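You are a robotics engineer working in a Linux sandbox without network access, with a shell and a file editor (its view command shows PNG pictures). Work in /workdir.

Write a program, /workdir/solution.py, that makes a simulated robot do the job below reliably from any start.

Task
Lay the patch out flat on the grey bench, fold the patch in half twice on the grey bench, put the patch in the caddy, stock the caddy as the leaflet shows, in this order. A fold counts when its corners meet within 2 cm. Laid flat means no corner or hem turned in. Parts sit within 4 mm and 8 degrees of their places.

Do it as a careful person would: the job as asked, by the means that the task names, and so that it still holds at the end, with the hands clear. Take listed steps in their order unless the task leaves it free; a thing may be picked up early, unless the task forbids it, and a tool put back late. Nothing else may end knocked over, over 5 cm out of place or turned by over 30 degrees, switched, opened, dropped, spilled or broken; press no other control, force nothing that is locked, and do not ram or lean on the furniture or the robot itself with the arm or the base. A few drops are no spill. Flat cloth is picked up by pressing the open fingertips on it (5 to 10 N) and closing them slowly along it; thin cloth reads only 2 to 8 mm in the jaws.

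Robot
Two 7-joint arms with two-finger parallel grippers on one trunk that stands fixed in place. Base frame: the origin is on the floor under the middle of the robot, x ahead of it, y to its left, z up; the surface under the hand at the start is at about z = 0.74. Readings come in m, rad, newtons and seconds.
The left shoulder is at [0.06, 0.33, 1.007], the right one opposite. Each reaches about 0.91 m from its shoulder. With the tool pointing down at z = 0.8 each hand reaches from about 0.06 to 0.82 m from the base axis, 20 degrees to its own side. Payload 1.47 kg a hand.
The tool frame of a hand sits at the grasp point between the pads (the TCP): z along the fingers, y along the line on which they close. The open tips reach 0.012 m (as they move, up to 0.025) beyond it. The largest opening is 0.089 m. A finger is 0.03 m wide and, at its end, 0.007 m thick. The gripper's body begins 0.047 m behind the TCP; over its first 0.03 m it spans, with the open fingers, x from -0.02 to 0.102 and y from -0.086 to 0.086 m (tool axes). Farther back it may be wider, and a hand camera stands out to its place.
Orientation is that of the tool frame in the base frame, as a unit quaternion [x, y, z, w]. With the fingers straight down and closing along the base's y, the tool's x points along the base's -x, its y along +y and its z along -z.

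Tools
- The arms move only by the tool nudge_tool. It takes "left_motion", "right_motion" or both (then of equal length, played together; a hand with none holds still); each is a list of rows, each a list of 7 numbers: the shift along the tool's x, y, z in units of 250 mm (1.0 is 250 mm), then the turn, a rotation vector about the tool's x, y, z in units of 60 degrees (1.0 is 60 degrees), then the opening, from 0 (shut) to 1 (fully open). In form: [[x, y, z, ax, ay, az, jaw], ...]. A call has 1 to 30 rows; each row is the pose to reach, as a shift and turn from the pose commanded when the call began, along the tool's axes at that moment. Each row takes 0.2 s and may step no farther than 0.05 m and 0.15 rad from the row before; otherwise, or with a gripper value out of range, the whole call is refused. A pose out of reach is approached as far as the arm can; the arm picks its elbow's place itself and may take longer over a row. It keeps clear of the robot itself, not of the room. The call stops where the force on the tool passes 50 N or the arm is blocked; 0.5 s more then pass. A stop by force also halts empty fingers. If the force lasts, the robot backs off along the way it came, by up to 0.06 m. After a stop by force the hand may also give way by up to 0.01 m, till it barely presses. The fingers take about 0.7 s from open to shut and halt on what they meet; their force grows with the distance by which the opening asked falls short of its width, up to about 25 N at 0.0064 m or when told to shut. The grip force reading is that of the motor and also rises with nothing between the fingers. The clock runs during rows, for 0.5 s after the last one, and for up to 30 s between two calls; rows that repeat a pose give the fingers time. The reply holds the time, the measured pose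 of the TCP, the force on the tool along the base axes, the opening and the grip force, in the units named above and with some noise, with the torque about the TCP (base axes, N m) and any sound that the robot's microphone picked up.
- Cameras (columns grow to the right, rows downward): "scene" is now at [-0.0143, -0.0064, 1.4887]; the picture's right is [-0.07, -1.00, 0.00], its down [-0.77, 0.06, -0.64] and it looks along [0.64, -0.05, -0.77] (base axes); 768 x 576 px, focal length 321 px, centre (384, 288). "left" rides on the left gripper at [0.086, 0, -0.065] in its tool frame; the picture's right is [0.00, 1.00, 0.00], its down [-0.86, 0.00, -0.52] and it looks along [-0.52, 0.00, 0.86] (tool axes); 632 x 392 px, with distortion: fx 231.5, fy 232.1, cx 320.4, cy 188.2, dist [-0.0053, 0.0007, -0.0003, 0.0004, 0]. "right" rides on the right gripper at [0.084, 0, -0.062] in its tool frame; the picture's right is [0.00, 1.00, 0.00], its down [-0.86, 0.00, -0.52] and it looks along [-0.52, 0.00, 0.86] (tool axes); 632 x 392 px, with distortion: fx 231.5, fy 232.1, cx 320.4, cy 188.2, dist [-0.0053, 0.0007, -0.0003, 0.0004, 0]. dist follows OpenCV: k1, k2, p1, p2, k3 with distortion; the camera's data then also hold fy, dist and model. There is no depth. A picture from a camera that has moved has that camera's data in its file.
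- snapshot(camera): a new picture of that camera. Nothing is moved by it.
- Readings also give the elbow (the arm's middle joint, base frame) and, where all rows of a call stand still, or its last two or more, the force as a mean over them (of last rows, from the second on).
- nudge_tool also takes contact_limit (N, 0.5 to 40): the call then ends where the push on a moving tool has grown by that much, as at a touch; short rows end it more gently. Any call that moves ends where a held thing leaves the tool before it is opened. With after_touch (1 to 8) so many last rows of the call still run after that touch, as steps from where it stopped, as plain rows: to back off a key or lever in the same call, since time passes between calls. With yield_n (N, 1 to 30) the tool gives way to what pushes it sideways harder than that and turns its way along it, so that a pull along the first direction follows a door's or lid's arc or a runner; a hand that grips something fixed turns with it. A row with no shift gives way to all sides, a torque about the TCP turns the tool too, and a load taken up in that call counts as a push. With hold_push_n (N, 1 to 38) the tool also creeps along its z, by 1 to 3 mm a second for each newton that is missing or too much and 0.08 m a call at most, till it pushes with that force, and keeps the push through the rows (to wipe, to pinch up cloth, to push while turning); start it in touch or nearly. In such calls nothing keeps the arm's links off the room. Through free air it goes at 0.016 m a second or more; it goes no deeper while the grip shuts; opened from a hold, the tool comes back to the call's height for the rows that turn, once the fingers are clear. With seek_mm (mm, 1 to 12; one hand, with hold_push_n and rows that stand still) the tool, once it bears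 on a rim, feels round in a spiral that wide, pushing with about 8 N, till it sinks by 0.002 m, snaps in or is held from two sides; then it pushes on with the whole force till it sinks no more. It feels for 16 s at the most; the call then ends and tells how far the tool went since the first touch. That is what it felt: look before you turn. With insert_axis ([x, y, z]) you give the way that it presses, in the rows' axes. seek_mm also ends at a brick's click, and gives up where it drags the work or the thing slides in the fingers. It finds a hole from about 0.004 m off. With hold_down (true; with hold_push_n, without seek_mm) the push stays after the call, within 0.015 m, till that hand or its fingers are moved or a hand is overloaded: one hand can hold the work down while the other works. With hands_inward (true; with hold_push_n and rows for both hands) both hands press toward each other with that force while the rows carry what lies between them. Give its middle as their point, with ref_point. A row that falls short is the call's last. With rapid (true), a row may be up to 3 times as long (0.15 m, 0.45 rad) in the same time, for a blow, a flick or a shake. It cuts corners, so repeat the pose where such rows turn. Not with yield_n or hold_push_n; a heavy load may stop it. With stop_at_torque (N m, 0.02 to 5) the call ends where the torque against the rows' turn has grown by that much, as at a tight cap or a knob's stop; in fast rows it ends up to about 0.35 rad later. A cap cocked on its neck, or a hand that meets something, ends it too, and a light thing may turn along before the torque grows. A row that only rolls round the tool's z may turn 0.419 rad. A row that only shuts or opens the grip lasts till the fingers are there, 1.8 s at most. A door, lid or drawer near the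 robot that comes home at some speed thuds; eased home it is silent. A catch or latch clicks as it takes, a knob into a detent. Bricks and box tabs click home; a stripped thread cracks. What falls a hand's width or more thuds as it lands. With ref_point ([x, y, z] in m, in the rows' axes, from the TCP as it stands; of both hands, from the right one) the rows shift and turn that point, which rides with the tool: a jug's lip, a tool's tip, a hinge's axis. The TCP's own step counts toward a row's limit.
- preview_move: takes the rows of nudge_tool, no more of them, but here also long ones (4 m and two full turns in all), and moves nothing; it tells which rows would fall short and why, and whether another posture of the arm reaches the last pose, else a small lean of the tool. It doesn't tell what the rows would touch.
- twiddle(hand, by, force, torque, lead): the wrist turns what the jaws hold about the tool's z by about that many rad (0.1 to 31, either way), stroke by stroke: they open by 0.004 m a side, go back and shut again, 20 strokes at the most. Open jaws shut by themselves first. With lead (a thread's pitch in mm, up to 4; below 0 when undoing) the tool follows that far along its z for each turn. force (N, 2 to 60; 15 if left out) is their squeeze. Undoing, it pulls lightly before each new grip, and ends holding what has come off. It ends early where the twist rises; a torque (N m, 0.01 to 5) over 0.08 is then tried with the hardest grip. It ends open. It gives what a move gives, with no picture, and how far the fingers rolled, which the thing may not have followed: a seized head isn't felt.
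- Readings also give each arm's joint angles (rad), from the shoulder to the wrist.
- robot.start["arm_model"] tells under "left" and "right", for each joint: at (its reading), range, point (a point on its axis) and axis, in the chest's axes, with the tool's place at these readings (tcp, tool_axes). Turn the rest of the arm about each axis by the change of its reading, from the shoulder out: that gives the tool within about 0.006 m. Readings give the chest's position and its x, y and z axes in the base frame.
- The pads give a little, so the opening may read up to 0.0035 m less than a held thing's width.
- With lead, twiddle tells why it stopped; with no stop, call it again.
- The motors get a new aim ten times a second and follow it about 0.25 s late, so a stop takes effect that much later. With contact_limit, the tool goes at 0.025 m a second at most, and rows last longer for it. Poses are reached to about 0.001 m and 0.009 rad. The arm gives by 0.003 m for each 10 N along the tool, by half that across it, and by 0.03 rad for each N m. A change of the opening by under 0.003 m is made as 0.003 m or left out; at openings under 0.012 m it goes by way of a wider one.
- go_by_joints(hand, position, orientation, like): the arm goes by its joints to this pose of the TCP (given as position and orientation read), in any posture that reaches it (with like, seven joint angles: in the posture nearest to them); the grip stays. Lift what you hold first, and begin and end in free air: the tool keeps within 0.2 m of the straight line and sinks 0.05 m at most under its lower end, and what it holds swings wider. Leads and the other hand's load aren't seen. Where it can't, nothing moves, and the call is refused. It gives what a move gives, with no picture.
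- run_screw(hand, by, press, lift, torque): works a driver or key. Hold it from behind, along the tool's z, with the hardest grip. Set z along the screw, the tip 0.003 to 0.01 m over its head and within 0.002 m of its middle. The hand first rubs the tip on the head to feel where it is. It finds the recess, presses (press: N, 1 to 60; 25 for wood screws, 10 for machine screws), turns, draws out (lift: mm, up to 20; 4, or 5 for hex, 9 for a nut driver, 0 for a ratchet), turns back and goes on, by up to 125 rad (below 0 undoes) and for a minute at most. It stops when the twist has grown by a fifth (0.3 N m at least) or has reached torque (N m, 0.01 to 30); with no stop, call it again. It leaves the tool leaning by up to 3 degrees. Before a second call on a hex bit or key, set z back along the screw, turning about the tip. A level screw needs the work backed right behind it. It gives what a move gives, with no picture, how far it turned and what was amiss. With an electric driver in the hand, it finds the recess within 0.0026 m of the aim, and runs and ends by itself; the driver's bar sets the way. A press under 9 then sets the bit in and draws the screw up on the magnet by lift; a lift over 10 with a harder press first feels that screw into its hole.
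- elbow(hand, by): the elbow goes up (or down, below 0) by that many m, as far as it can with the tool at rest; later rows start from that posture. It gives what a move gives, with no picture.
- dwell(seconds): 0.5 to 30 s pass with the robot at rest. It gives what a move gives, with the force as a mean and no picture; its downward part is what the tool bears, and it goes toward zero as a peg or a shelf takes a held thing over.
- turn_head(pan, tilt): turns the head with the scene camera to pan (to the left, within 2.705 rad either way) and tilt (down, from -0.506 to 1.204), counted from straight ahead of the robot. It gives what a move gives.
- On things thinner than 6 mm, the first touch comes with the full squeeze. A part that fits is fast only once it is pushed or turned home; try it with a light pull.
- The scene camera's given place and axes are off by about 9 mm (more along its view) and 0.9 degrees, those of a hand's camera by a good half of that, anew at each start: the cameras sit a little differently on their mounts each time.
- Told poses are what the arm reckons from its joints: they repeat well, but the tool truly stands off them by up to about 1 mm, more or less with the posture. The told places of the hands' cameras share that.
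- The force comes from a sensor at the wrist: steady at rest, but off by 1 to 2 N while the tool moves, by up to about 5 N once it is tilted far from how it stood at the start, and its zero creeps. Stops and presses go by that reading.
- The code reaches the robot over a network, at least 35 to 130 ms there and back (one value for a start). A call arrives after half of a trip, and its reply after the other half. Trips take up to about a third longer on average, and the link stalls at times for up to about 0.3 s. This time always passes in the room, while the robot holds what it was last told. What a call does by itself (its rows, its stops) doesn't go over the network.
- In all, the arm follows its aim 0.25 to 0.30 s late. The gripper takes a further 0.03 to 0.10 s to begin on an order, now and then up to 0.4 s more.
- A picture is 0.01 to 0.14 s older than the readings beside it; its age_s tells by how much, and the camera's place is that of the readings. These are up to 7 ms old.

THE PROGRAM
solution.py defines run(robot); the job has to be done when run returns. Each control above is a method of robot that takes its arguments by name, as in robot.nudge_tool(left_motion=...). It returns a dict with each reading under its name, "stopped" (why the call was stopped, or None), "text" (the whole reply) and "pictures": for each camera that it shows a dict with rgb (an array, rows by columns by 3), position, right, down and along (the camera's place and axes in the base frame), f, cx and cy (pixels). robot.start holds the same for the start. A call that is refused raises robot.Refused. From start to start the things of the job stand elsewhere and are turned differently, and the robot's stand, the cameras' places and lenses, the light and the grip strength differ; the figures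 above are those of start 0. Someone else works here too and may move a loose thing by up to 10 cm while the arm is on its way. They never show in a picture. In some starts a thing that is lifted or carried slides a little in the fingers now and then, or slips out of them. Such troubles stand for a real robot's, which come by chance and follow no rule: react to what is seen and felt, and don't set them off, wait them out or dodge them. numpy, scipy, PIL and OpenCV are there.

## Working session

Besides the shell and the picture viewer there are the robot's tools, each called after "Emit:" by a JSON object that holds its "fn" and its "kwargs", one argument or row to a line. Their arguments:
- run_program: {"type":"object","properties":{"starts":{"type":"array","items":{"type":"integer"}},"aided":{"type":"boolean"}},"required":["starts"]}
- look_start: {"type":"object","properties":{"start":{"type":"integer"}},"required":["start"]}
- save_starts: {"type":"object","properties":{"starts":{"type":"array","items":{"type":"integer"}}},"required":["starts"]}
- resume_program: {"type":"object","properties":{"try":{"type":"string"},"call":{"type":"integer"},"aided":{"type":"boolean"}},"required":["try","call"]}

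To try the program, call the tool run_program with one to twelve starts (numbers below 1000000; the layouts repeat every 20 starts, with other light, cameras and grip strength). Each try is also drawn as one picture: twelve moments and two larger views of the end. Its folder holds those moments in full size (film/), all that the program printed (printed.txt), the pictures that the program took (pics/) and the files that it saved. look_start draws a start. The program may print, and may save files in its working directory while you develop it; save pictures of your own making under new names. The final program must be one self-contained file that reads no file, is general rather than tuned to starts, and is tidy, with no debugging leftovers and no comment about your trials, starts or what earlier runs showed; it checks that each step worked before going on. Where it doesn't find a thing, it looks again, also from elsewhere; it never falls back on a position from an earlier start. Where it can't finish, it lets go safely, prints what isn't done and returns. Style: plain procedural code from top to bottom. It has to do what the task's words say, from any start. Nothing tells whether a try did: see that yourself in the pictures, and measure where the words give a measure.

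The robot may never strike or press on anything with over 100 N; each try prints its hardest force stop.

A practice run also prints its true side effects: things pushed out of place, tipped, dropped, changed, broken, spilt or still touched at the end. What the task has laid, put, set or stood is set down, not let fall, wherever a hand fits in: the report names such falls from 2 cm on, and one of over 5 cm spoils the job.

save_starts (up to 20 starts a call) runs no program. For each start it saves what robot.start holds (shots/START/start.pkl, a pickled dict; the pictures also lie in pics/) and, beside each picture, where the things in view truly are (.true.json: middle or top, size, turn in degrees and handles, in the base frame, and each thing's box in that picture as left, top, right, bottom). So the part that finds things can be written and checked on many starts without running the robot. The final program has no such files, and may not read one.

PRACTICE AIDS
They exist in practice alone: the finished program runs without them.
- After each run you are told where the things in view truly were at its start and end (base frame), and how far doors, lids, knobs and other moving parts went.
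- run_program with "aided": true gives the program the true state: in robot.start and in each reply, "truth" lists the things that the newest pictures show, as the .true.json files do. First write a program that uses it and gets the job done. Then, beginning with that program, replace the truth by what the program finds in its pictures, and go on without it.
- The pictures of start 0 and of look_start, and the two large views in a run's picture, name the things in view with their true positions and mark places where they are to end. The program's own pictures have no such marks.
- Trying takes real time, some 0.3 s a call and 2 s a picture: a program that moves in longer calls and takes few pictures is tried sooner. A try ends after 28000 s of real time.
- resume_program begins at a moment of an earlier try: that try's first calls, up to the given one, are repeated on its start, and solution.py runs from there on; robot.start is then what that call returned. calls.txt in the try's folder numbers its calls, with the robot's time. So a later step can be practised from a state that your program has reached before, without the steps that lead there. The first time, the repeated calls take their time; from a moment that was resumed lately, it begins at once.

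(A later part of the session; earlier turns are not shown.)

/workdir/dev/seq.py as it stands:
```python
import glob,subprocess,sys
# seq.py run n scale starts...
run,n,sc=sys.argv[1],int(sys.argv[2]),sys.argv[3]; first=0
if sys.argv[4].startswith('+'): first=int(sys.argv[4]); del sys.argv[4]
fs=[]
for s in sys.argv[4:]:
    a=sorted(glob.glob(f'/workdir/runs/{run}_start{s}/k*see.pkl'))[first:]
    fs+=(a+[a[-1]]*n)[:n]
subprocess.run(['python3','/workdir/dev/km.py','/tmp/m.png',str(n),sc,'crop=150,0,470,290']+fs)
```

Emit:
{"fn": "run_program", "kwargs": {
  "starts": [0,1,2,3,4,6,9,10,13,14,16,17],
  "aided": true
}}

```text
start 0: the program ran to its end; ended at 394 s after 212 calls; force stops 0; side effects: none; picture: runs/040_start0/film.png
truly, at the start (base frame, m): patch middle [0.494, 0.177, 0.756], its own corners [[0.485, 0.185, 0.741], [0.413, 0.145, 0.766], [0.468, 0.237, 0.756], [0.613, 0.271, 0.742]], 25% lying open; grey bench top [0.675, -0.05, 0.74], turned -90.0 degrees; caddy top [0.493, -0.38, 0.746], turned -90.0 degrees; eyelet tin middle [0.5, -0.199, 0.76], turned 160.0 degrees; needle case middle [0.546, 0.004, 0.771], turned 176.0 degrees; twine spool middle [0.394, -0.042, 0.768], turned -51.0 degrees; beeswax block middle [0.393, 0.045, 0.761], turned 118.0 degrees; pole splint middle [0.388, -0.172, 0.773], turned -68.0 degrees; seam sealer bottle middle [0.526, -0.126, 0.775], turned -56.0 degrees; patch tape roll middle [0.643, -0.086, 0.755], turned -87.0 degrees; caddy middle [0.525, -0.38, 0.762], turned -90.0 degrees
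truly, at the end (base frame, m): patch middle [0.485, -0.235, 0.761], its own corners [[0.403, -0.237, 0.741], [0.528, -0.061, 0.741], [0.399, -0.13, 0.742], [0.426, -0.446, 0.747]], 42% lying open; grey bench top [0.675, -0.05, 0.74], turned -90.0 degrees; caddy top [0.493, -0.38, 0.746], turned -90.0 degrees; eyelet tin middle [0.5, -0.199, 0.76], turned 160.0 degrees; needle case middle [0.588, -0.086, 0.751], turned 52.0 degrees; twine spool middle [0.394, -0.042, 0.768], turned -51.0 degrees; beeswax block middle [0.393, 0.045, 0.761], turned 118.0 degrees; pole splint middle [0.388, -0.172, 0.773], turned -68.0 degrees; seam sealer bottle middle [0.523, -0.178, 0.752], turned 22.0 degrees; patch tape roll middle [0.643, -0.086, 0.755], turned -87.0 degrees; caddy middle [0.525, -0.38, 0.762], turned -90.0 degrees
flat True 0.99 248.1

start 1: the program ran to its end; ended at 509 s after 262 calls; force stops 0; side effects: none; picture: runs/040_start1/film.png
truly, at the start (base frame, m): patch middle [0.472, 0.204, 0.758], its own corners [[0.459, 0.22, 0.741], [0.395, 0.153, 0.761], [0.431, 0.243, 0.76], [0.558, 0.289, 0.741]], 24% lying open; grey bench top [0.625, -0.1, 0.74], turned -90.0 degrees; caddy top [0.443, -0.43, 0.746], turned -90.0 degrees; eyelet tin middle [0.288, -0.298, 0.76], turned -111.0 degrees; needle case middle [0.478, -0.045, 0.771], turned 81.0 degrees; twine spool middle [0.316, -0.188, 0.768], turned 140.0 degrees; beeswax block middle [0.519, -0.195, 0.761], turned -178.0 degrees; pole splint middle [0.464, -0.13, 0.773], turned -53.0 degrees; seam sealer bottle middle [0.651, -0.198, 0.775], turned -32.0 degrees; patch tape roll middle [0.427, -0.191, 0.755], turned -143.0 degrees; caddy middle [0.475, -0.43, 0.762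], turned -90.0 degrees; leaflet middle [0.804, -0.177, 0.873], turned -85.0 degrees
truly, at the end (base frame, m): patch middle [0.46, -0.396, 0.765], its own corners [[0.352, -0.509, 0.757], [0.346, -0.477, 0.754], [0.552, -0.372, 0.747], [0.517, -0.419, 0.747]], 23% lying open; grey bench top [0.625, -0.1, 0.74], turned -90.0 degrees; caddy top [0.443, -0.43, 0.746], turned -90.0 degrees; eyelet tin middle [0.288, -0.298, 0.76], turned -111.0 degrees; needle case middle [0.478, -0.045, 0.771], turned 81.0 degrees; twine spool middle [0.316, -0.188, 0.768], turned 140.0 degrees; beeswax block middle [0.519, -0.195, 0.761], turned -178.0 degrees; pole splint middle [0.474, -0.161, 0.748], turned 16.0 degrees; seam sealer bottle middle [0.651, -0.198, 0.775], turned -32.0 degrees; patch tape roll middle [0.427, -0.191, 0.755], turned -143.0 degrees; caddy middle [0.475, -0.43, 0.762], turned -90.0 degrees
flat True 0.99 366.9

start 2: the program ran to its end; ended at 277 s after 135 calls; force stops 0; side effects: none; picture: runs/040_start2/film.png
truly, at the start (base frame, m): patch middle [0.409, 0.188, 0.759], its own corners [[0.412, 0.188, 0.741], [0.367, 0.093, 0.781], [0.359, 0.221, 0.793], [0.435, 0.34, 0.741]], 24% lying open; grey bench top [0.625, -0.15, 0.74], turned -90.0 degrees; caddy top [0.443, -0.48, 0.746], turned -90.0 degrees; eyelet tin middle [0.328, -0.207, 0.76], turned -159.0 degrees; needle case middle [0.495, -0.084, 0.771], turned -53.0 degrees; twine spool middle [0.558, -0.226, 0.768], turned -32.0 degrees; beeswax block middle [0.48, -0.22, 0.761], turned 9.0 degrees; pole splint middle [0.462, -0.304, 0.773], turned -68.0 degrees; seam sealer bottle middle [0.567, -0.276, 0.775], turned -97.0 degrees; patch tape roll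 middle [0.65, -0.252, 0.755], turned -7.0 degrees; caddy middle [0.475, -0.48, 0.762], turned -90.0 degrees; leaflet middle [0.807, -0.241, 0.873], turned -85.0 degrees
truly, at the end (base frame, m): patch middle [0.388, 0.335, 0.752], its own corners [[0.349, 0.213, 0.741], [0.33, 0.411, 0.781], [0.378, 0.223, 0.741], [0.475, 0.255, 0.757]], 30% lying open; grey bench top [0.625, -0.15, 0.74], turned -90.0 degrees; caddy top [0.443, -0.48, 0.746], turned -90.0 degrees; eyelet tin middle [0.328, -0.207, 0.76], turned -159.0 degrees; needle case middle [0.495, -0.084, 0.771], turned -53.0 degrees; twine spool middle [0.558, -0.226, 0.768], turned -32.0 degrees; beeswax block middle [0.48, -0.22, 0.761], turned 9.0 degrees; pole splint middle [0.462, -0.304, 0.773], turned -68.0 degrees; seam sealer bottle middle [0.567, -0.276, 0.775], turned -97.0 degrees; patch tape roll middle [0.65, -0.252, 0.755], turned -7.0 degrees; caddy middle [0.475, -0.48, 0.762], turned -90.0 degrees
flat False 0.3 277.1

start 3: the program ran to its end; ended at 453 s after 235 calls; force stops 0; side effects: none; picture: runs/040_start3/film.png
truly, at the start (base frame, m): patch middle [0.492, 0.155, 0.759], its own corners [[0.48, 0.151, 0.741], [0.395, 0.117, 0.764], [0.461, 0.209, 0.764], [0.607, 0.175, 0.751]], 24% lying open; grey bench top [0.675, -0.15, 0.74], turned -90.0 degrees; caddy top [0.493, -0.48, 0.746], turned -90.0 degrees; eyelet tin middle [0.601, -0.311, 0.76], turned 18.0 degrees; needle case middle [0.576, -0.253, 0.771], turned -139.0 degrees; twine spool middle [0.338, -0.366, 0.768], turned -49.0 degrees; beeswax block middle [0.352, -0.269, 0.761], turned 2.0 degrees; pole splint middle [0.417, -0.242, 0.773], turned -124.0 degrees; seam sealer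 bottle middle [0.605, -0.166, 0.775], turned -92.0 degrees; patch tape roll middle [0.505, -0.233, 0.755], turned -34.0 degrees; caddy middle [0.525, -0.48, 0.762], turned -90.0 degrees; leaflet middle [0.835, -0.435, 0.873], turned -103.0 degrees
truly, at the end (base frame, m): patch middle [0.501, -0.464, 0.76], its own corners [[0.503, -0.489, 0.747], [0.524, -0.482, 0.757], [0.418, -0.558, 0.75], [0.412, -0.535, 0.749]], 22% lying open; grey bench top [0.675, -0.15, 0.74], turned -90.0 degrees; caddy top [0.493, -0.48, 0.746], turned -90.0 degrees; eyelet tin middle [0.601, -0.311, 0.76], turned 18.0 degrees; needle case middle [0.576, -0.253, 0.771], turned -139.0 degrees; twine spool middle [0.338, -0.366, 0.768], turned -49.0 degrees; beeswax block middle [0.352, -0.269, 0.761], turned 2.0 degrees; pole splint middle [0.417, -0.242, 0.773], turned -124.0 degrees; seam sealer bottle middle [0.605, -0.166, 0.775], turned -92.0 degrees; patch tape roll middle [0.505, -0.233, 0.755], turned -34.0 degrees; caddy middle [0.525, -0.48, 0.762], turned -90.0 degrees; leaflet middle [0.835, -0.435, 0.873], turned -103.0 degrees
flat True 0.99 311.2

start 4: the program ran to its end; ended at 501 s after 254 calls; force stops 0; side effects: none; picture: runs/040_start4/film.png
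truly, at the start (base frame, m): patch middle [0.528, 0.185, 0.758], its own corners [[0.528, 0.189, 0.741], [0.459, 0.133, 0.754], [0.498, 0.233, 0.784], [0.603, 0.302, 0.741]], 23% lying open; grey bench top [0.625, -0.05, 0.74], turned -90.0 degrees; caddy top [0.443, -0.38, 0.746], turned -90.0 degrees; eyelet tin middle [0.691, -0.098, 0.76], turned 45.0 degrees; needle case middle [0.619, -0.052, 0.771], turned -26.0 degrees; twine spool middle [0.584, 0.004, 0.768], turned -85.0 degrees; beeswax block middle [0.433, -0.172, 0.761], turned 9.0 degrees; pole splint middle [0.511, -0.221, 0.773], turned -88.0 degrees; seam sealer bottle middle [0.305, -0.095, 0.775], turned -106.0 degrees; patch tape roll middle [0.631, -0.184, 0.755], turned 83.0 degrees; caddy middle [0.475, -0.38, 0.762], turned -90.0 degrees
truly, at the end (base frame, m): patch middle [0.336, 0.251, 0.744], its own corners [[0.238, 0.207, 0.715], [0.317, 0.137, 0.742], [0.301, 0.141, 0.741], [0.239, 0.216, 0.707]], 31% lying open; grey bench top [0.625, -0.05, 0.74], turned -90.0 degrees; caddy top [0.443, -0.38, 0.746], turned -90.0 degrees; eyelet tin middle [0.691, -0.098, 0.76], turned 45.0 degrees; needle case middle [0.619, -0.052, 0.771], turned -26.0 degrees; twine spool middle [0.584, 0.004, 0.768], turned -85.0 degrees; beeswax block middle [0.433, -0.172, 0.761], turned 9.0 degrees; pole splint middle [0.511, -0.221, 0.773], turned -88.0 degrees; seam sealer bottle middle [0.305, -0.095, 0.775], turned -106.0 degrees; patch tape roll middle [0.631, -0.184, 0.755], turned 83.0 degrees; caddy middle [0.475, -0.38, 0.762], turned -90.0 degrees
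flat True 0.99 359.7

start 6: the program ran to its end; ended at 450 s after 236 calls; force stops 0; side effects: none; picture: runs/040_start6/film.png
truly, at the start (base frame, m): patch middle [0.402, 0.377, 0.758], its own corners [[0.411, 0.371, 0.741], [0.358, 0.282, 0.761], [0.35, 0.399, 0.791], [0.475, 0.485, 0.741]], 24% lying open; grey bench top [0.575, 0.05, 0.74], turned -90.0 degrees; caddy top [0.393, -0.28, 0.746], turned -90.0 degrees; eyelet tin middle [0.24, -0.136, 0.76], turned 0.0 degrees; needle case middle [0.37, -0.034, 0.771], turned 168.0 degrees; twine spool middle [0.42, -0.054, 0.768], turned -62.0 degrees; beeswax block middle [0.535, -0.014, 0.761], turned -37.0 degrees; pole splint middle [0.313, -0.109, 0.773], turned -93.0 degrees; seam sealer bottle middle [0.26, -0.08, 0.775], turned 42.0 degrees; patch tape roll middle [0.352, 0.079, 0.755], turned 28.0 degrees; caddy middle [0.425, -0.28, 0.762], turned -90.0 degrees; leaflet middle [0.796, -0.137, 0.873], turned -84.0 degrees
truly, at the end (base frame, m): patch middle [0.386, -0.275, 0.753], its own corners [[0.309, -0.351, 0.749], [0.312, -0.35, 0.747], [0.312, -0.354, 0.753], [0.307, -0.351, 0.751]], 25% lying open; grey bench top [0.575, 0.05, 0.74], turned -90.0 degrees; caddy top [0.393, -0.28, 0.746], turned -90.0 degrees; eyelet tin middle [0.24, -0.136, 0.76], turned 0.0 degrees; needle case middle [0.37, -0.034, 0.771], turned 168.0 degrees; twine spool middle [0.42, -0.054, 0.768], turned -62.0 degrees; beeswax block middle [0.535, -0.014, 0.761], turned -37.0 degrees; pole splint middle [0.313, -0.109, 0.773], turned -93.0 degrees; seam sealer bottle middle [0.26, -0.08, 0.775], turned 42.0 degrees; patch tape roll middle [0.352, 0.079, 0.755], turned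 28.0 degrees; caddy middle [0.425, -0.28, 0.762], turned -90.0 degrees
flat True 0.99 305.2

start 9: the program ran to its end; ended at 393 s after 209 calls; force stops 0; side effects: none; picture: runs/040_start9/film.png
truly, at the start (base frame, m): patch middle [0.406, 0.264, 0.759], its own corners [[0.398, 0.271, 0.741], [0.368, 0.184, 0.755], [0.359, 0.314, 0.773], [0.427, 0.409, 0.741]], 24% lying open; grey bench top [0.625, -0.05, 0.74], turned -90.0 degrees; caddy top [0.443, -0.38, 0.746], turned -90.0 degrees; eyelet tin middle [0.615, -0.056, 0.76], turned 145.0 degrees; needle case middle [0.42, 0.044, 0.771], turned 37.0 degrees; twine spool middle [0.404, -0.03, 0.768], turned -22.0 degrees; beeswax block middle [0.299, -0.21, 0.761], turned 158.0 degrees; pole splint middle [0.358, -0.161, 0.773], turned -117.0 degrees; seam sealer bottle middle [0.434, -0.173, 0.775], turned 110.0 degrees; patch tape roll middle [0.517, -0.2, 0.755], turned 145.0 degrees; caddy middle [0.475, -0.38, 0.762], turned -90.0 degrees
truly, at the end (base frame, m): patch middle [0.439, -0.372, 0.753], its own corners [[0.364, -0.447, 0.748], [0.364, -0.446, 0.747], [0.364, -0.452, 0.753], [0.36, -0.448, 0.749]], 25% lying open; grey bench top [0.625, -0.05, 0.74], turned -90.0 degrees; caddy top [0.443, -0.38, 0.746], turned -90.0 degrees; eyelet tin middle [0.615, -0.056, 0.76], turned 145.0 degrees; needle case middle [0.42, 0.044, 0.771], turned 37.0 degrees; twine spool middle [0.404, -0.03, 0.768], turned -22.0 degrees; beeswax block middle [0.299, -0.21, 0.761], turned 158.0 degrees; pole splint middle [0.358, -0.161, 0.773], turned -117.0 degrees; seam sealer bottle middle [0.434, -0.173, 0.775], turned 110.0 degrees; patch tape roll middle [0.517,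 -0.2, 0.755], turned 145.0 degrees; caddy middle [0.475, -0.38, 0.762], turned -90.0 degrees
flat True 0.99 252.1

start 10: the program ran to its end; ended at 388 s after 202 calls; force stops 0; side effects: none; picture: runs/040_start10/film.png
truly, at the start (base frame, m): patch middle [0.415, 0.323, 0.758], its own corners [[0.404, 0.336, 0.741], [0.317, 0.285, 0.766], [0.402, 0.394, 0.76], [0.538, 0.355, 0.741]], 23% lying open; grey bench top [0.575, 0.0, 0.74], turned -90.0 degrees; caddy top [0.393, -0.33, 0.746], turned -90.0 degrees; eyelet tin middle [0.541, -0.13, 0.76], turned -81.0 degrees; needle case middle [0.345, -0.145, 0.771], turned 88.0 degrees; twine spool middle [0.302, -0.061, 0.768], turned -129.0 degrees; beeswax block middle [0.446, -0.097, 0.761], turned -58.0 degrees; pole splint middle [0.414, -0.142, 0.773], turned -107.0 degrees; seam sealer bottle middle [0.248, -0.213, 0.775], turned 86.0 degrees; patch tape roll middle [0.442, 0.073, 0.755], turned -167.0 degrees; caddy middle [0.425, -0.33, 0.762], turned -90.0 degrees; leaflet middle [0.797, -0.225, 0.873], turned -85.0 degrees
truly, at the end (base frame, m): patch middle [0.387, -0.331, 0.755], its own corners [[0.319, -0.407, 0.75], [0.319, -0.397, 0.754], [0.321, -0.413, 0.766], [0.314, -0.412, 0.763]], 25% lying open; grey bench top [0.575, 0.0, 0.74], turned -90.0 degrees; caddy top [0.393, -0.33, 0.746], turned -90.0 degrees; eyelet tin middle [0.541, -0.13, 0.76], turned -81.0 degrees; needle case middle [0.345, -0.145, 0.771], turned 88.0 degrees; twine spool middle [0.302, -0.061, 0.768], turned -129.0 degrees; beeswax block middle [0.446, -0.097, 0.761], turned -58.0 degrees; pole splint middle [0.414, -0.142, 0.773], turned -107.0 degrees; seam sealer bottle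 middle [0.248, -0.213, 0.775], turned 86.0 degrees; patch tape roll middle [0.442, 0.073, 0.755], turned -167.0 degrees; caddy middle [0.425, -0.33, 0.762], turned -90.0 degrees
flat True 0.99 245.2

start 13: the program ran to its end; ended at 486 s after 252 calls; force stops 0; side effects: none; picture: runs/040_start13/film.png
truly, at the start (base frame, m): patch middle [0.399, 0.217, 0.761], its own corners [[0.392, 0.224, 0.741], [0.305, 0.184, 0.765], [0.371, 0.26, 0.779], [0.515, 0.257, 0.741]], 24% lying open; grey bench top [0.575, 0.0, 0.74], turned -90.0 degrees; caddy top [0.393, -0.33, 0.746], turned -90.0 degrees; eyelet tin middle [0.494, -0.089, 0.76], turned -5.0 degrees; needle case middle [0.244, -0.222, 0.771], turned -126.0 degrees; twine spool middle [0.429, -0.045, 0.768], turned 169.0 degrees; beeswax block middle [0.52, 0.0, 0.761], turned -120.0 degrees; pole splint middle [0.409, -0.095, 0.773], turned -65.0 degrees; seam sealer bottle middle [0.473, 0.089, 0.775], turned 14.0 degrees; patch tape roll middle [0.271, -0.009, 0.755], turned 24.0 degrees; caddy middle [0.425, -0.33, 0.762], turned -90.0 degrees; leaflet middle [0.754, -0.185, 0.873], turned -96.0 degrees
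truly, at the end (base frame, m): patch middle [0.281, 0.314, 0.745], its own corners [[0.178, 0.294, 0.716], [0.234, 0.207, 0.743], [0.218, 0.208, 0.741], [0.204, 0.327, 0.69]], 31% lying open; grey bench top [0.575, 0.0, 0.74], turned -90.0 degrees; caddy top [0.393, -0.33, 0.746], turned -90.0 degrees; eyelet tin middle [0.494, -0.089, 0.76], turned -5.0 degrees; needle case middle [0.244, -0.222, 0.771], turned -126.0 degrees; twine spool middle [0.429, -0.045, 0.768], turned 169.0 degrees; beeswax block middle [0.52, 0.0, 0.761], turned -120.0 degrees; pole splint middle [0.409, -0.095, 0.773], turned -65.0 degrees; seam sealer bottle middle [0.473, 0.089, 0.775], turned 14.0 degrees; patch tape roll middle [0.271, -0.009, 0.755], turned 24.0 degrees; caddy middle [0.425, -0.33, 0.762], turned -90.0 degrees
flat True 0.99 345.3

start 14: the program ran to its end; ended at 362 s after 191 calls; force stops 0; side effects: none; picture: runs/040_start14/film.png
truly, at the start (base frame, m): patch middle [0.551, 0.197, 0.76], its own corners [[0.537, 0.212, 0.741], [0.488, 0.137, 0.754], [0.534, 0.246, 0.792], [0.615, 0.328, 0.742]], 23% lying open; grey bench top [0.675, -0.05, 0.74], turned -90.0 degrees; caddy top [0.493, -0.38, 0.746], turned -90.0 degrees; eyelet tin middle [0.665, -0.077, 0.76], turned -92.0 degrees; needle case middle [0.357, -0.083, 0.771], turned -55.0 degrees; twine spool middle [0.5, -0.194, 0.768], turned -145.0 degrees; beeswax block middle [0.483, -0.123, 0.761], turned -34.0 degrees; pole splint middle [0.406, -0.197, 0.773], turned -108.0 degrees; seam sealer bottle middle [0.405, -0.043, 0.775], turned 86.0 degrees; patch tape roll middle [0.594, -0.073, 0.755], turned -169.0 degrees; caddy middle [0.525, -0.38, 0.762],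 turned -90.0 degrees
truly, at the end (base frame, m): patch middle [0.516, -0.347, 0.764], its own corners [[0.411, -0.457, 0.748], [0.432, -0.474, 0.747], [0.544, -0.379, 0.748], [0.546, -0.281, 0.747]], 27% lying open; grey bench top [0.675, -0.05, 0.74], turned -90.0 degrees; caddy top [0.493, -0.38, 0.746], turned -90.0 degrees; eyelet tin middle [0.665, -0.077, 0.76], turned -92.0 degrees; needle case middle [0.357, -0.083, 0.771], turned -55.0 degrees; twine spool middle [0.5, -0.194, 0.768], turned -145.0 degrees; beeswax block middle [0.483, -0.123, 0.761], turned -34.0 degrees; pole splint middle [0.406, -0.197, 0.773], turned -108.0 degrees; seam sealer bottle middle [0.405, -0.043, 0.775], turned 86.0 degrees; patch tape roll middle [0.594, -0.073, 0.755], turned -169.0 degrees; caddy middle [0.525, -0.38, 0.762], turned -90.0 degrees; leaflet middle [0.848, -0.366, 0.873], turned -82.0 degrees
flat True 0.99 217.1

start 16: the program ran to its end; ended at 337 s after 166 calls; force stops 0; side effects: none; picture: runs/040_start16/film.png
truly, at the start (base frame, m): patch middle [0.47, 0.207, 0.758], its own corners [[0.459, 0.217, 0.741], [0.411, 0.141, 0.752], [0.433, 0.258, 0.758], [0.534, 0.342, 0.741]], 24% lying open; grey bench top [0.625, -0.15, 0.74], turned -90.0 degrees; caddy top [0.443, -0.48, 0.746], turned -90.0 degrees; eyelet tin middle [0.555, -0.276, 0.76], turned -36.0 degrees; needle case middle [0.381, -0.243, 0.771], turned -18.0 degrees; twine spool middle [0.42, -0.147, 0.768], turned 122.0 degrees; beeswax block middle [0.459, -0.257, 0.761], turned -141.0 degrees; pole splint middle [0.496, -0.181, 0.773], turned -119.0 degrees; seam sealer bottle middle [0.363, -0.186, 0.775], turned -18.0 degrees; patch tape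 roll middle [0.547, -0.116, 0.755], turned -18.0 degrees; caddy middle [0.475, -0.48, 0.762], turned -90.0 degrees; leaflet middle [0.785, -0.22, 0.873], turned -103.0 degrees
truly, at the end (base frame, m): patch middle [0.419, 0.325, 0.751], its own corners [[0.507, 0.273, 0.756], [0.505, 0.221, 0.741], [0.4, 0.216, 0.741], [0.353, 0.411, 0.75]], 40% lying open; grey bench top [0.625, -0.15, 0.74], turned -90.0 degrees; caddy top [0.443, -0.48, 0.746], turned -90.0 degrees; eyelet tin middle [0.555, -0.276, 0.76], turned -36.0 degrees; needle case middle [0.381, -0.243, 0.771], turned -18.0 degrees; twine spool middle [0.42, -0.147, 0.768], turned 122.0 degrees; beeswax block middle [0.459, -0.257, 0.761], turned -141.0 degrees; pole splint middle [0.496, -0.181, 0.773], turned -119.0 degrees; seam sealer bottle middle [0.363, -0.186, 0.775], turned -18.0 degrees; patch tape roll middle [0.547, -0.116, 0.755], turned -18.0 degrees; caddy middle [0.475, -0.48, 0.762], turned -90.0 degrees
flat False 0.4 336.7

start 17: the program ran to its end; ended at 473 s after 242 calls; force stops 0; side effects: none; picture: runs/040_start17/film.png
truly, at the start (base frame, m): patch middle [0.392, 0.157, 0.759], its own corners [[0.391, 0.142, 0.741], [0.352, 0.071, 0.767], [0.338, 0.173, 0.792], [0.431, 0.306, 0.741]], 24% lying open; grey bench top [0.575, -0.15, 0.74], turned -90.0 degrees; caddy top [0.393, -0.48, 0.746], turned -90.0 degrees; eyelet tin middle [0.405, -0.257, 0.76], turned -13.0 degrees; needle case middle [0.47, -0.227, 0.771], turned 173.0 degrees; twine spool middle [0.283, -0.176, 0.768], turned 17.0 degrees; beeswax block middle [0.371, -0.127, 0.761], turned 126.0 degrees; pole splint middle [0.346, -0.301, 0.773], turned -128.0 degrees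; seam sealer bottle middle [0.514, -0.17, 0.775], turned 88.0 degrees; patch tape roll middle [0.323, -0.24, 0.755], turned -37.0 degrees; caddy middle [0.425, -0.48, 0.762], turned -90.0 degrees; leaflet middle [0.737, -0.36, 0.873], turned -88.0 degrees
truly, at the end (base frame, m): patch middle [0.39, -0.476, 0.752], its own corners [[0.31, -0.553, 0.749], [0.322, -0.56, 0.747], [0.321, -0.561, 0.755], [0.315, -0.557, 0.752]], 26% lying open; grey bench top [0.575, -0.15, 0.74], turned -90.0 degrees; caddy top [0.393, -0.48, 0.746], turned -90.0 degrees; eyelet tin middle [0.405, -0.257, 0.76], turned -13.0 degrees; needle case middle [0.47, -0.227, 0.771], turned 173.0 degrees; twine spool middle [0.283, -0.176, 0.768], turned 17.0 degrees; beeswax block middle [0.371, -0.127, 0.761], turned 126.0 degrees; pole splint middle [0.346, -0.301, 0.773], turned -128.0 degrees; seam sealer bottle middle [0.514, -0.17, 0.775], turned 88.0 degrees; patch tape roll middle [0.323, -0.24, 0.755], turned -37.0 degrees; caddy middle [0.425, -0.48, 0.762], turned -90.0 degrees; leaflet middle [0.737, -0.36, 0.873], turned -88.0 degrees
flat True 0.96 331.7
```

```bash
cd /workdir; for s in 0 1 3 4 6 9 10 13 14 17; do echo "== $s"; grep -hE 'GAPS (fold|turned|slid|tray|hang)|GATHER|SQUARE' runs/040_start$s/log.txt | sed -E 's/\[\[.*\]\] //' | cut -c1-150 | tr '\n' '|'; echo; done
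```

```text
== 0
GATHER 0.0024 0.0024|GAPS hang max 325 pairs 42 0.07 0.965|GAPS fold1 max 331 pairs 35 0.52 0.755|GAPS turned max 331 pairs 36 0.52 0.755|GATHER first 0.0024|GATHER 0.0095 0.0027|GATHER lifted 0.0092 0.0027 22.6 11.7|GAPS hang max 197 pairs 114 0.12 0.937|GAPS fold2 max 216 pairs 116 0.36 0.767|SQUARE box [0.245 0.203 0.245 0.203] area 0.0367 hems [0.259 0.165 0.171 0.225] gaps [0.031 0.042 0.016 0.067]|GAPS slid max 214 pairs 113 0.35 0.767|GATHER 0.002 25.0|GAPS tray max 398 pairs 210 0.42 0.793|
== 1
GATHER 0.0025 0.0025|GAPS hang max 336 pairs 13 0.06 0.953|GAPS fold1 max 337 pairs 6 0.51 0.749|GAPS turned max 337 pairs 6 0.5 0.75|GATHER first 0.0025|GATHER 0.0109 0.0025|GATHER lifted 0.0109 0.0025 24.1 25.5|GAPS hang max 192 pairs 113 0.14 0.934|GAPS fold2 max 215 pairs 58 0.35 0.771|SQUARE box [0.234 0.215 0.234 0.215] area 0.0348 hems [0.29  0.144 0.137 0.274] gaps [0.028 0.058 0.014 0.067]|GAPS slid max 215 pairs 59 0.33 0.771|GATHER 0.0031 13.1|GAPS tray max 243 pairs 59 0.23 0.805|
== 3
GATHER 0.0022 0.0022|GAPS hang max 334 pairs 4 0.07 0.952|GAPS fold1 max 338 pairs 5 0.51 0.75|GAPS turned max 338 pairs 5 0.5 0.75|GATHER first 0.0022|GATHER 0.0107 0.0033|GATHER lifted 0.0107 0.0033 25.5 27.8|GAPS hang max 111 pairs 45 0.09 0.933|GAPS fold2 max 117 pairs 24 0.28 0.769|SQUARE box [0.205 0.174 0.205 0.174] area 0.0286 hems [0.155 0.157 0.207 0.177] gaps [0.045 0.008 0.021 0.037]|GAPS slid max 117 pairs 33 0.28 0.767|GATHER 0.003 7.7|GAPS tray max 131 pairs 24 0.22 0.786|
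== 4
GATHER 0.0024 0.0024|GAPS hang max 315 pairs 17 0.07 0.953|GAPS fold1 max 317 pairs 9 0.51 0.75|GAPS turned max 317 pairs 9 0.51 0.75|GATHER first 0.0056|GATHER 0.0109 0.0024|GATHER lifted 0.0104 0.0024 18.4 19.7|GAPS hang max 124 pairs 60 0.11 0.935|GAPS fold2 max 123 pairs 15 0.32 0.774|SQUARE box [0.216 0.201 0.216 0.201] area 0.0318 hems [0.227 0.165 0.171 0.197] gaps [0.059 0.004 0.04  0.053]|GAPS slid max 116 pairs 17 0.31 0.771|GATHER 0.0 16.0|GAPS tray max 116 pairs 17 0.31 0.771|
== 6
GATHER 0.0024 0.0024|GAPS hang max 313 pairs 6 0.05 0.954|GAPS fold1 max 318 pairs 4 0.5 0.749|GAPS turned max 318 pairs 5 0.5 0.749|GATHER first 0.0048|GATHER 0.0045 0.0036|GATHER lifted 0.0045 0.0036 24.9 27.6|GAPS hang max 14 pairs 5 0.06 0.943|GAPS fold2 max 8 pairs 5 0.26 0.753|SQUARE box [0.169 0.163 0.169 0.163] area 0.0262 hems [0.168 0.159 0.164 0.157] gaps [0.003 0.006 0.004 0.007]|GAPS slid max 9 pairs 5 0.25 0.753|GATHER 0.0039 27.5|GAPS tray max 7 pairs 6 0.25 0.768|
== 9
GATHER 0.0024 0.0024|GAPS hang max 311 pairs 5 0.05 0.953|GAPS fold1 max 316 pairs 2 0.52 0.748|GAPS turned max 317 pairs 2 0.5 0.748|GATHER first 0.0048|GATHER 0.0048 0.0048|GATHER lifted 0.0048 0.0048 27.7 3.8|GAPS hang max 7 pairs 4 0.06 0.942|GAPS fold2 max 7 pairs 3 0.26 0.756|SQUARE box [0.172 0.162 0.172 0.162] area 0.0264 hems [0.171 0.158 0.162 0.16 ] gaps [0.005 0.006 0.005 0.009]|GAPS slid max 12 pairs 8 0.25 0.756|GATHER 0.004 27.0|GAPS tray max 8 pairs 7 0.25 0.768|
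== 10
GATHER 0.0023 0.0023|GAPS hang max 312 pairs 16 0.06 0.953|GAPS fold1 max 316 pairs 3 0.51 0.751|GAPS turned max 317 pairs 3 0.51 0.75|GATHER first 0.0068|GATHER 0.0065 0.0034|GATHER lifted 0.0065 0.0034 4.9 20.7|GAPS hang max 17 pairs 8 0.06 0.942|GAPS fold2 max 11 pairs 8 0.27 0.755|SQUARE box [0.174 0.161 0.174 0.161] area 0.0264 hems [0.172 0.157 0.162 0.16 ] gaps [0.007 0.008 0.006 0.009]|GAPS slid max 18 pairs 10 0.25 0.752|GATHER 0.0049 27.7|GAPS tray max 20 pairs 11 0.25 0.771|
== 13
GATHER 0.0023 0.0023|GAPS hang max 313 pairs 32 0.1 0.952|GAPS fold1 max 318 pairs 12 0.49 0.757|GAPS turned max 318 pairs 10 0.49 0.757|GATHER first 0.0023|GATHER 0.0101 0.0021|GATHER lifted 0.0101 0.0021 24.8 26.1|GAPS hang max 122 pairs 75 0.11 0.934|GAPS fold2 max 142 pairs 38 0.33 0.779|SQUARE box [0.208 0.203 0.208 0.203] area 0.0318 hems [0.185 0.154 0.215 0.216] gaps [0.052 0.002 0.04  0.033]|GAPS slid max 135 pairs 49 0.31 0.776|GATHER 0.0 21.3|GAPS tray max 135 pairs 49 0.31 0.776|
== 14
GATHER 0.0024 0.0024|GAPS hang max 334 pairs 11 0.06 0.952|GAPS fold1 max 338 pairs 4 0.5 0.748|GAPS turned max 338 pairs 4 0.5 0.748|GATHER first 0.0064|GATHER 0.0108 0.004|GATHER lifted 0.0108 0.004 25.2 23.3|GAPS hang max 85 pairs 21 0.09 0.934|GAPS fold2 max 123 pairs 21 0.29 0.765|SQUARE box [0.209 0.189 0.209 0.189] area 0.0303 hems [0.156 0.156 0.217 0.196] gaps [0.045 0.007 0.026 0.043]|GAPS slid max 123 pairs 20 0.29 0.763|GATHER 0.0027 7.3|GAPS tray max 224 pairs 98 0.27 0.813|
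== 17
GATHER 0.0024 0.0024|GAPS hang max 316 pairs 16 0.07 0.953|GAPS fold1 max 318 pairs 10 0.5 0.752|GAPS turned max 319 pairs 10 0.5 0.751|GATHER first 0.0056|GATHER 0.0048 0.0032|GATHER lifted 0.0044 0.0032 4.8 27.8|GAPS hang max 24 pairs 19 0.08 0.944|GAPS fold2 max 16 pairs 9 0.26 0.765|SQUARE box [0.17  0.165 0.17  0.165] area 0.0266 hems [0.17  0.164 0.164 0.158] gaps [0.008 0.008 0.006 0.006]|GAPS slid max 15 pairs 11 0.25 0.753|GATHER 0.0041 28.0|GAPS tray max 15 pairs 8 0.26 0.767|
```

```bash
cd /workdir; for s in 0 1 2 3 4 6 9 10 13 14 16 17; do echo == $s; grep -E "FLAT\?|WIPE" runs/040_start$s/log.txt | uniq | sed -E 's/FLAT\? area ([0-9.]+) \[[^]]*\] (\[[^]]*\]) (\[[^]]*\]) ([0-9.]+).*/\4 \2 \3/' | awk '{ if ($1=="WIPE" || $1>0.9) print; else print $1}' | tr -s ' ' | tr '\n' '|' ; echo; done
```

```text
== 0
0.25|0.36|0.38|0.56|0.94 [0.016 0.01 0.005 0.007] [ 4. 10. 2. 1.]|WIPE|0.99 [0.009 0.004 0.002 0.007] [3. 9. 2. 1.]|
== 1
0.24|0.42|0.36|0.28|0.77|0.97 [0.01 0.007 0.019 0.008] [ 1. 1. 1. 14.]|WIPE|0.99 [0.006 0.004 0.013 0.004] [ 1. 1. 1. 15.]|0.98 [0.005 0.006 0.008 0.012] [ 1. 2. 1. 11.]|WIPE|0.99 [0.006 0.009 0.007 0.007] [ 1. 3. 1. 13.]|
== 2
0.24|0.36|0.36|0.36|0.36|0.36|0.36|0.36|0.36|0.29|0.29|0.29|0.29|0.3|0.3|
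== 3
0.24|0.33|0.6|0.92 [0.033 0.012 0.007 0.022] [1. 1. 1. 1.]|WIPE|0.97 [0.037 0.009 0.005 0.009] [ 1. 1. 1. -32.]|0.99 [0.008 0.006 0.007 0.004] [1. 1. 1. 4.]|WIPE|0.99 [0.005 0.009 0.004 0.008] [1. 1. 1. 3.]|
== 4
0.23|0.34|0.46|0.73|0.7|0.8|0.99 [0.006 0.003 0.008 0.008] [ 4. 1. 3. 12.]|WIPE|0.99 [0.004 0.003 0.005 0.005] [ 5. 1. 3. 12.]|
== 6
0.24|0.36|0.54|0.97 [0.01 0.007 0.014 0.003] [ 1. 1. 1. 12.]|WIPE|0.98 [0.017 0.008 0.007 0.003] [1. 1. 1. 8.]|0.99 [0.006 0.008 0.006 0.008] [2. 2. 1. 1.]|WIPE|0.99 [0.006 0.004 0.005 0.004] [1. 3. 1. 2.]|
== 9
0.24|0.45|0.7|0.9|0.99 [0.007 0.007 0.006 0.008] [1. 1. 1. 1.]|WIPE|0.99 [0.007 0.006 0.005 0.006] [1. 1. 1. 1.]|
== 10
0.23|0.41|0.41|0.59|0.96 [0.004 0.01 0.013 0.01 ] [1. 1. 1. 1.]|WIPE|0.99 [0.006 0.006 0.005 0.005] [1. 1. 1. 2.]|
== 13
0.24|0.37|0.52|0.61|0.56|0.32|0.8|0.98 [0.004 0.01 0.007 0.009] [3. 1. 2. 1.]|WIPE|0.99 [0.004 0.009 0.004 0.01 ] [3. 1. 4. 1.]|
== 14
0.23|0.47|0.73|0.96 [0.004 0.013 0.009 0.011] [1. 1. 3. 2.]|WIPE|0.99 [0.008 0.004 0.003 0.005] [1. 1. 4. 2.]|
== 16
0.24|0.33|0.33|0.33|0.33|0.38|0.38|0.38|0.38|0.44|0.44|0.35|0.3|0.29|0.4|
== 17
0.24|0.53|0.53|0.53|0.53|0.4|0.4|0.4|0.4|0.31|0.31|0.31|0.38|0.45|0.96 [0.016 0.009 0.008 0.006] [1. 1. 1. 5.]|
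```

```bash
cd /workdir; grep -n "ACTION" runs/040_start2/log.txt | head -20; awk '/ACTION 1 /,/ACTION 3 /' runs/040_start2/log.txt | cut -c1-330 | head -40
```

```text
36:ACTION 0 hang None 0.036
53:ACTION 1 edge False 0.036
65:ACTION 2 edge False 0.046
77:ACTION 3 edge False 0.056
86:ACTION 4 hang None 0.066
105:ACTION 5 edge False 0.036
119:ACTION 6 edge False 0.046
133:ACTION 7 edge False 0.056
142:ACTION 8 hang None 0.066
159:ACTION 9 edge False 0.036
171:ACTION 10 edge False 0.046
181:ACTION 11 edge False 0.056
190:ACTION 12 hang None 0.066
208:ACTION 13 edge False 0.036
ACTION 1 edge False 0.036
  92.2 (  217)  r [0.4829, 0.1254, 0.9659] [47.0, 5.0, 6.0] F[0.3, -0.6, -0.2] w0.0396 g0.1 q[3.1, -1.1, -1.6, 1.5, -1.1, 1.5, 0.6] l [0.3315, 0.3711, 0.9701] [40.0, 4.0, 0.0] F[-0.3, 0.1, 0.3] w0.0451 g0.1 q[0.3, -0.8, -0.3, 2.7, -0.3, 1.2, 0.8] right hand out of reach, approached as far as the arm can: row 10 (row 10: joint 1 
  93.3 (  220)  l [0.3314, 0.3708, 0.97] [40.0, 4.0, 0.0] F[-0.2, 0.1, 0.2] w0.0451 g0.1 q[0.3, -0.8, -0.3, 2.7, -0.3, 1.2, 0.8] r [0.4826, 0.1253, 0.9659] [47.0, 5.0, 6.0] F[0.1, -0.3, -0.3] w0.0456 g0.1 q[3.1, -1.1, -1.6, 1.5, -1.1, 1.5, 0.6]
  94.1 (  221)  l [0.332, 0.3708, 0.9702] [40.0, 2.0, 0.0] F[0.0, 0.3, 0.2] w0.0451 g0.1 q[0.3, -0.8, -0.3, 2.7, -0.3, 1.2, 0.8] r [0.4827, 0.1253, 0.9658] [47.0, 5.0, 6.0] F[0.4, -0.1, -0.4] w0.0456 g0.0 q[3.1, -1.1, -1.6, 1.5, -1.1, 1.5, 0.6] right hand out of reach, approached as far as the arm can: row 1 (row 1: joint 1 at i
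  96.8 (  224)  r [0.3691, -0.2508, 1.0607] [45.0, 0.0, -0.0] F[0.1, -0.1, -0.2] w0.0588 g0.1 q[1.9, -1.3, -0.8, 2.2, -0.8, 2.0, 0.4]
  99.4 (  227)  l [0.3654, 0.2, 1.1478] [0.0, 22.0, -0.0] F[0.0, 0.2, 0.2] w0.0883 g0.0 q[0.6, -0.7, -0.0, 2.3, -0.2, 1.3, 0.6]
PIC 16 see ([[0.392, 0.278, 0.753], [0.571, 0.179, 0.741], [0.394, 0.293, 0.741], [0.272, 0.434, 0.741]], 0.36, 0.776)
FLAT? area 0.0358 [0.335 0.055 0.361 0.063] [0.074 0.075 0.021 0.021] [13.  1.  1.  1.] 0.36 [0.205 0.211 0.186 0.197]
FLAT? area 0.0358 [0.335 0.055 0.361 0.063] [0.074 0.075 0.021 0.021] [13.  1.  1.  1.] 0.36 [0.205 0.211 0.186 0.197]
  edge [0.396 0.187] [0.275 0.43 ] len 0.271 [ 61. 146.] wavy 0.0084 True cost 11.9 unlike 11.7
  edge [0.569 0.182] [0.323 0.443] len 0.359 [71. 91.] wavy 0.0089 True cost 8.7 unlike 8.0
  edge [0.552 0.234] [0.323 0.443] len 0.310 [102.  91.] wavy 0.0054 True cost 4.8 unlike 4.0
ACTION 2 edge False 0.046
 102.4 (  233)  r [0.4778, 0.1263, 0.9643] [47.0, 5.0, 6.0] F[-0.1, -0.2, -0.4] w0.048 g0.2 q[3.1, -1.1, -1.6, 1.5, -1.1, 1.5, 0.6] l [0.3376, 0.3694, 0.9692] [40.0, 4.0, -0.0] F[-0.3, 0.1, 0.3] w0.0535 g0.1 q[0.3, -0.8, -0.4, 2.7, -0.3, 1.2, 0.8] right hand out of reach, approached as far as the arm can: row 10 (row 10: joint 1
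 103.5 (  235)  l [0.3375, 0.3695, 0.969] [39.0, 4.0, -0.0] F[-0.2, 0.3, 0.3] w0.0564 g0.0 q[0.3, -0.8, -0.4, 2.7, -0.3, 1.2, 0.8] r [0.4782, 0.1263, 0.9643] [47.0, 5.0, 6.0] F[-0.2, -0.1, -0.3] w0.0559 g0.0 q[3.1, -1.1, -1.6, 1.5, -1.1, 1.5, 0.6]
 104.3 (  236)  l [0.3394, 0.3693, 0.9688] [40.0, -0.0, 0.0] F[-0.2, 0.3, 0.0] w0.0564 g0.1 q[0.3, -0.7, -0.4, 2.6, -0.2, 1.2, 0.8] r [0.4781, 0.1265, 0.9643] [47.0, 5.0, 6.0] F[-0.1, -0.1, 0.0] w0.0559 g0.0 q[3.1, -1.1, -1.6, 1.5, -1.1, 1.5, 0.6] right hand out of reach, approached as far as the arm can: row 1 (row 1: joint 1 a
 106.8 (  240)  r [0.3711, -0.2518, 1.0589] [45.0, 0.0, 0.0] F[0.2, -0.2, -0.3] w0.0588 g0.0 q[1.8, -1.3, -0.8, 2.2, -0.8, 1.9, 0.4]
 109.4 (  243)  l [0.3649, 0.198, 1.1471] [-0.0, 22.0, 0.0] F[-0.1, 0.2, 0.2] w0.0888 g0.0 q[0.6, -0.7, -0.0, 2.3, -0.2, 1.3, 0.6]
PIC 17 see ([[0.392, 0.278, 0.753], [0.571, 0.179, 0.741], [0.394, 0.293, 0.741], [0.272, 0.434, 0.741]], 0.36, 0.776)
FLAT? area 0.0358 [0.341 0.05  0.358 0.063] [0.074 0.074 0.021 0.021] [13.  1.  1.  1.] 0.36 [0.205 0.211 0.186 0.197]
FLAT? area 0.0358 [0.341 0.05  0.358 0.063] [0.074 0.074 0.021 0.021] [13.  1.  1.  1.] 0.36 [0.205 0.211 0.186 0.197]
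  edge [0.422 0.174] [0.274 0.429] len 0.295 [ 63. 144.] wavy 0.0115 True cost 11.8 unlike 11.5
  edge [0.568 0.183] [0.322 0.444] len 0.359 [74. 89.] wavy 0.0095 True cost 8.8 unlike 8.2
  edge [0.552 0.235] [0.322 0.444] len 0.311 [108.  89.] wavy 0.0056 True cost 5.1 unlike 4.3
ACTION 3 edge False 0.056
```

```bash
cd /workdir; for s in 16 17; do grep "ACTION" runs/040_start$s/log.txt | tr '\n' '|'; echo; grep -h "reach\|stop\|force\|block" runs/040_start$s/log.txt | sed -E 's/ F\[.*q\[/ q[/' | cut -c1-360 | head -4; done; python3 dev/seq.py 040 13 0.38 2 16 17 13
```

```text
ACTION 0 hang None 0.036|ACTION 1 edge False 0.036|ACTION 2 edge False 0.046|ACTION 3 edge False 0.056|ACTION 4 hang None 0.066|ACTION 5 edge False 0.036|ACTION 6 edge False 0.046|ACTION 7 edge False 0.056|ACTION 8 hang None 0.066|ACTION 9 edge False 0.036|ACTION 10 hang None 0.046|ACTION 11 hang None 0.036|ACTION 12 hang None 0.036|ACTION 13 hang None 0.036|
  94.4 (  205)  r [0.5067, 0.1225, 0.9626] [47.0, 6.0, 7.0] q[-0.8, -0.8, 0.5, 2.6, 0.4, 1.2, 0.1] right hand out of reach, approached as far as the arm can: row 10 (row 10: joint 1 at its end (1 is at the shoulder); short by 0.025 m and 0.017 rad)
  96.3 (  208)  l [0.3448, 0.3864, 0.9699] [40.0, 2.0, 0.0] q[3.1, -1.1, -1.6, 1.4, -1.2, 1.5, 0.5] right hand out of reach, approached as far as the arm can: row 1 (row 1: joint 1 at its end (1 is at the shoulder); short by 0.002 m and 0.087 rad)
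 104.4 (  222)  r [0.5075, 0.1223, 0.9634] [47.0, 6.0, 7.0] q[-0.8, -0.8, 0.5, 2.6, 0.4, 1.2, 0.1] right hand out of reach, approached as far as the arm can: row 10 (row 10: joint 1 at its end (1 is at the shoulder); short by 0.025 m and 0.017 rad)
 106.4 (  225)  l [0.348, 0.3828, 0.9682] [39.0, 2.0, -0.0] q[3.1, -1.1, -1.6, 1.4, -1.2, 1.5, 0.5] right hand out of reach, approached as far as the arm can: row 1 (row 1: joint 1 at its end (1 is at the shoulder); short by 0.002 m and 0.087 rad)
ACTION 0 hang None 0.036|ACTION 1 edge False 0.036|ACTION 2 edge False 0.046|ACTION 3 edge False 0.056|ACTION 4 hang None 0.066|ACTION 5 edge False 0.036|ACTION 6 edge False 0.046|ACTION 7 edge False 0.056|ACTION 8 hang None 0.066|ACTION 9 edge False 0.036|ACTION 10 edge False 0.046|ACTION 11 hang None 0.056|ACTION 12 hang None 0.036|ACTION 13 edge True 0.036|
  90.6 (  216)  r [0.4726, 0.1352, 0.9651] [57.0, 6.0, 7.0] q[0.2, -0.8, -0.2, 2.7, -0.1, 1.4, 1.0] right hand out of reach, approached as far as the arm can: row 11 (row 11: joint 1 at its end (1 is at the shoulder); short by 0.035 m and 0.017 rad)
  92.5 (  220)  l [0.2852, 0.3476, 0.9754] [52.0, -8.0, -1.0] q[3.1, -1.0, -1.6, 1.5, -1.1, 1.4, 0.4] right hand out of reach, approached as far as the arm can: row 1 (row 1: joint 1 at its end (1 is at the shoulder); short by 0.002 m and 0.087 rad)
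 101.7 (  234)  r [0.4681, 0.1365, 0.9625] [57.0, 6.0, 8.0] q[0.2, -0.8, -0.2, 2.7, -0.1, 1.4, 1.0] right hand out of reach, approached as far as the arm can: row 11 (row 11: joint 1 at its end (1 is at the shoulder); short by 0.037 m and 0.017 rad)
 103.6 (  237)  l [0.2891, 0.3439, 0.9731] [51.0, -7.0, -1.0] q[3.1, -1.0, -1.6, 1.5, -1.1, 1.4, 0.4] right hand out of reach, approached as far as the arm can: row 1 (row 1: joint 1 at its end (1 is at the shoulder); short by 0.002 m and 0.087 rad)
```

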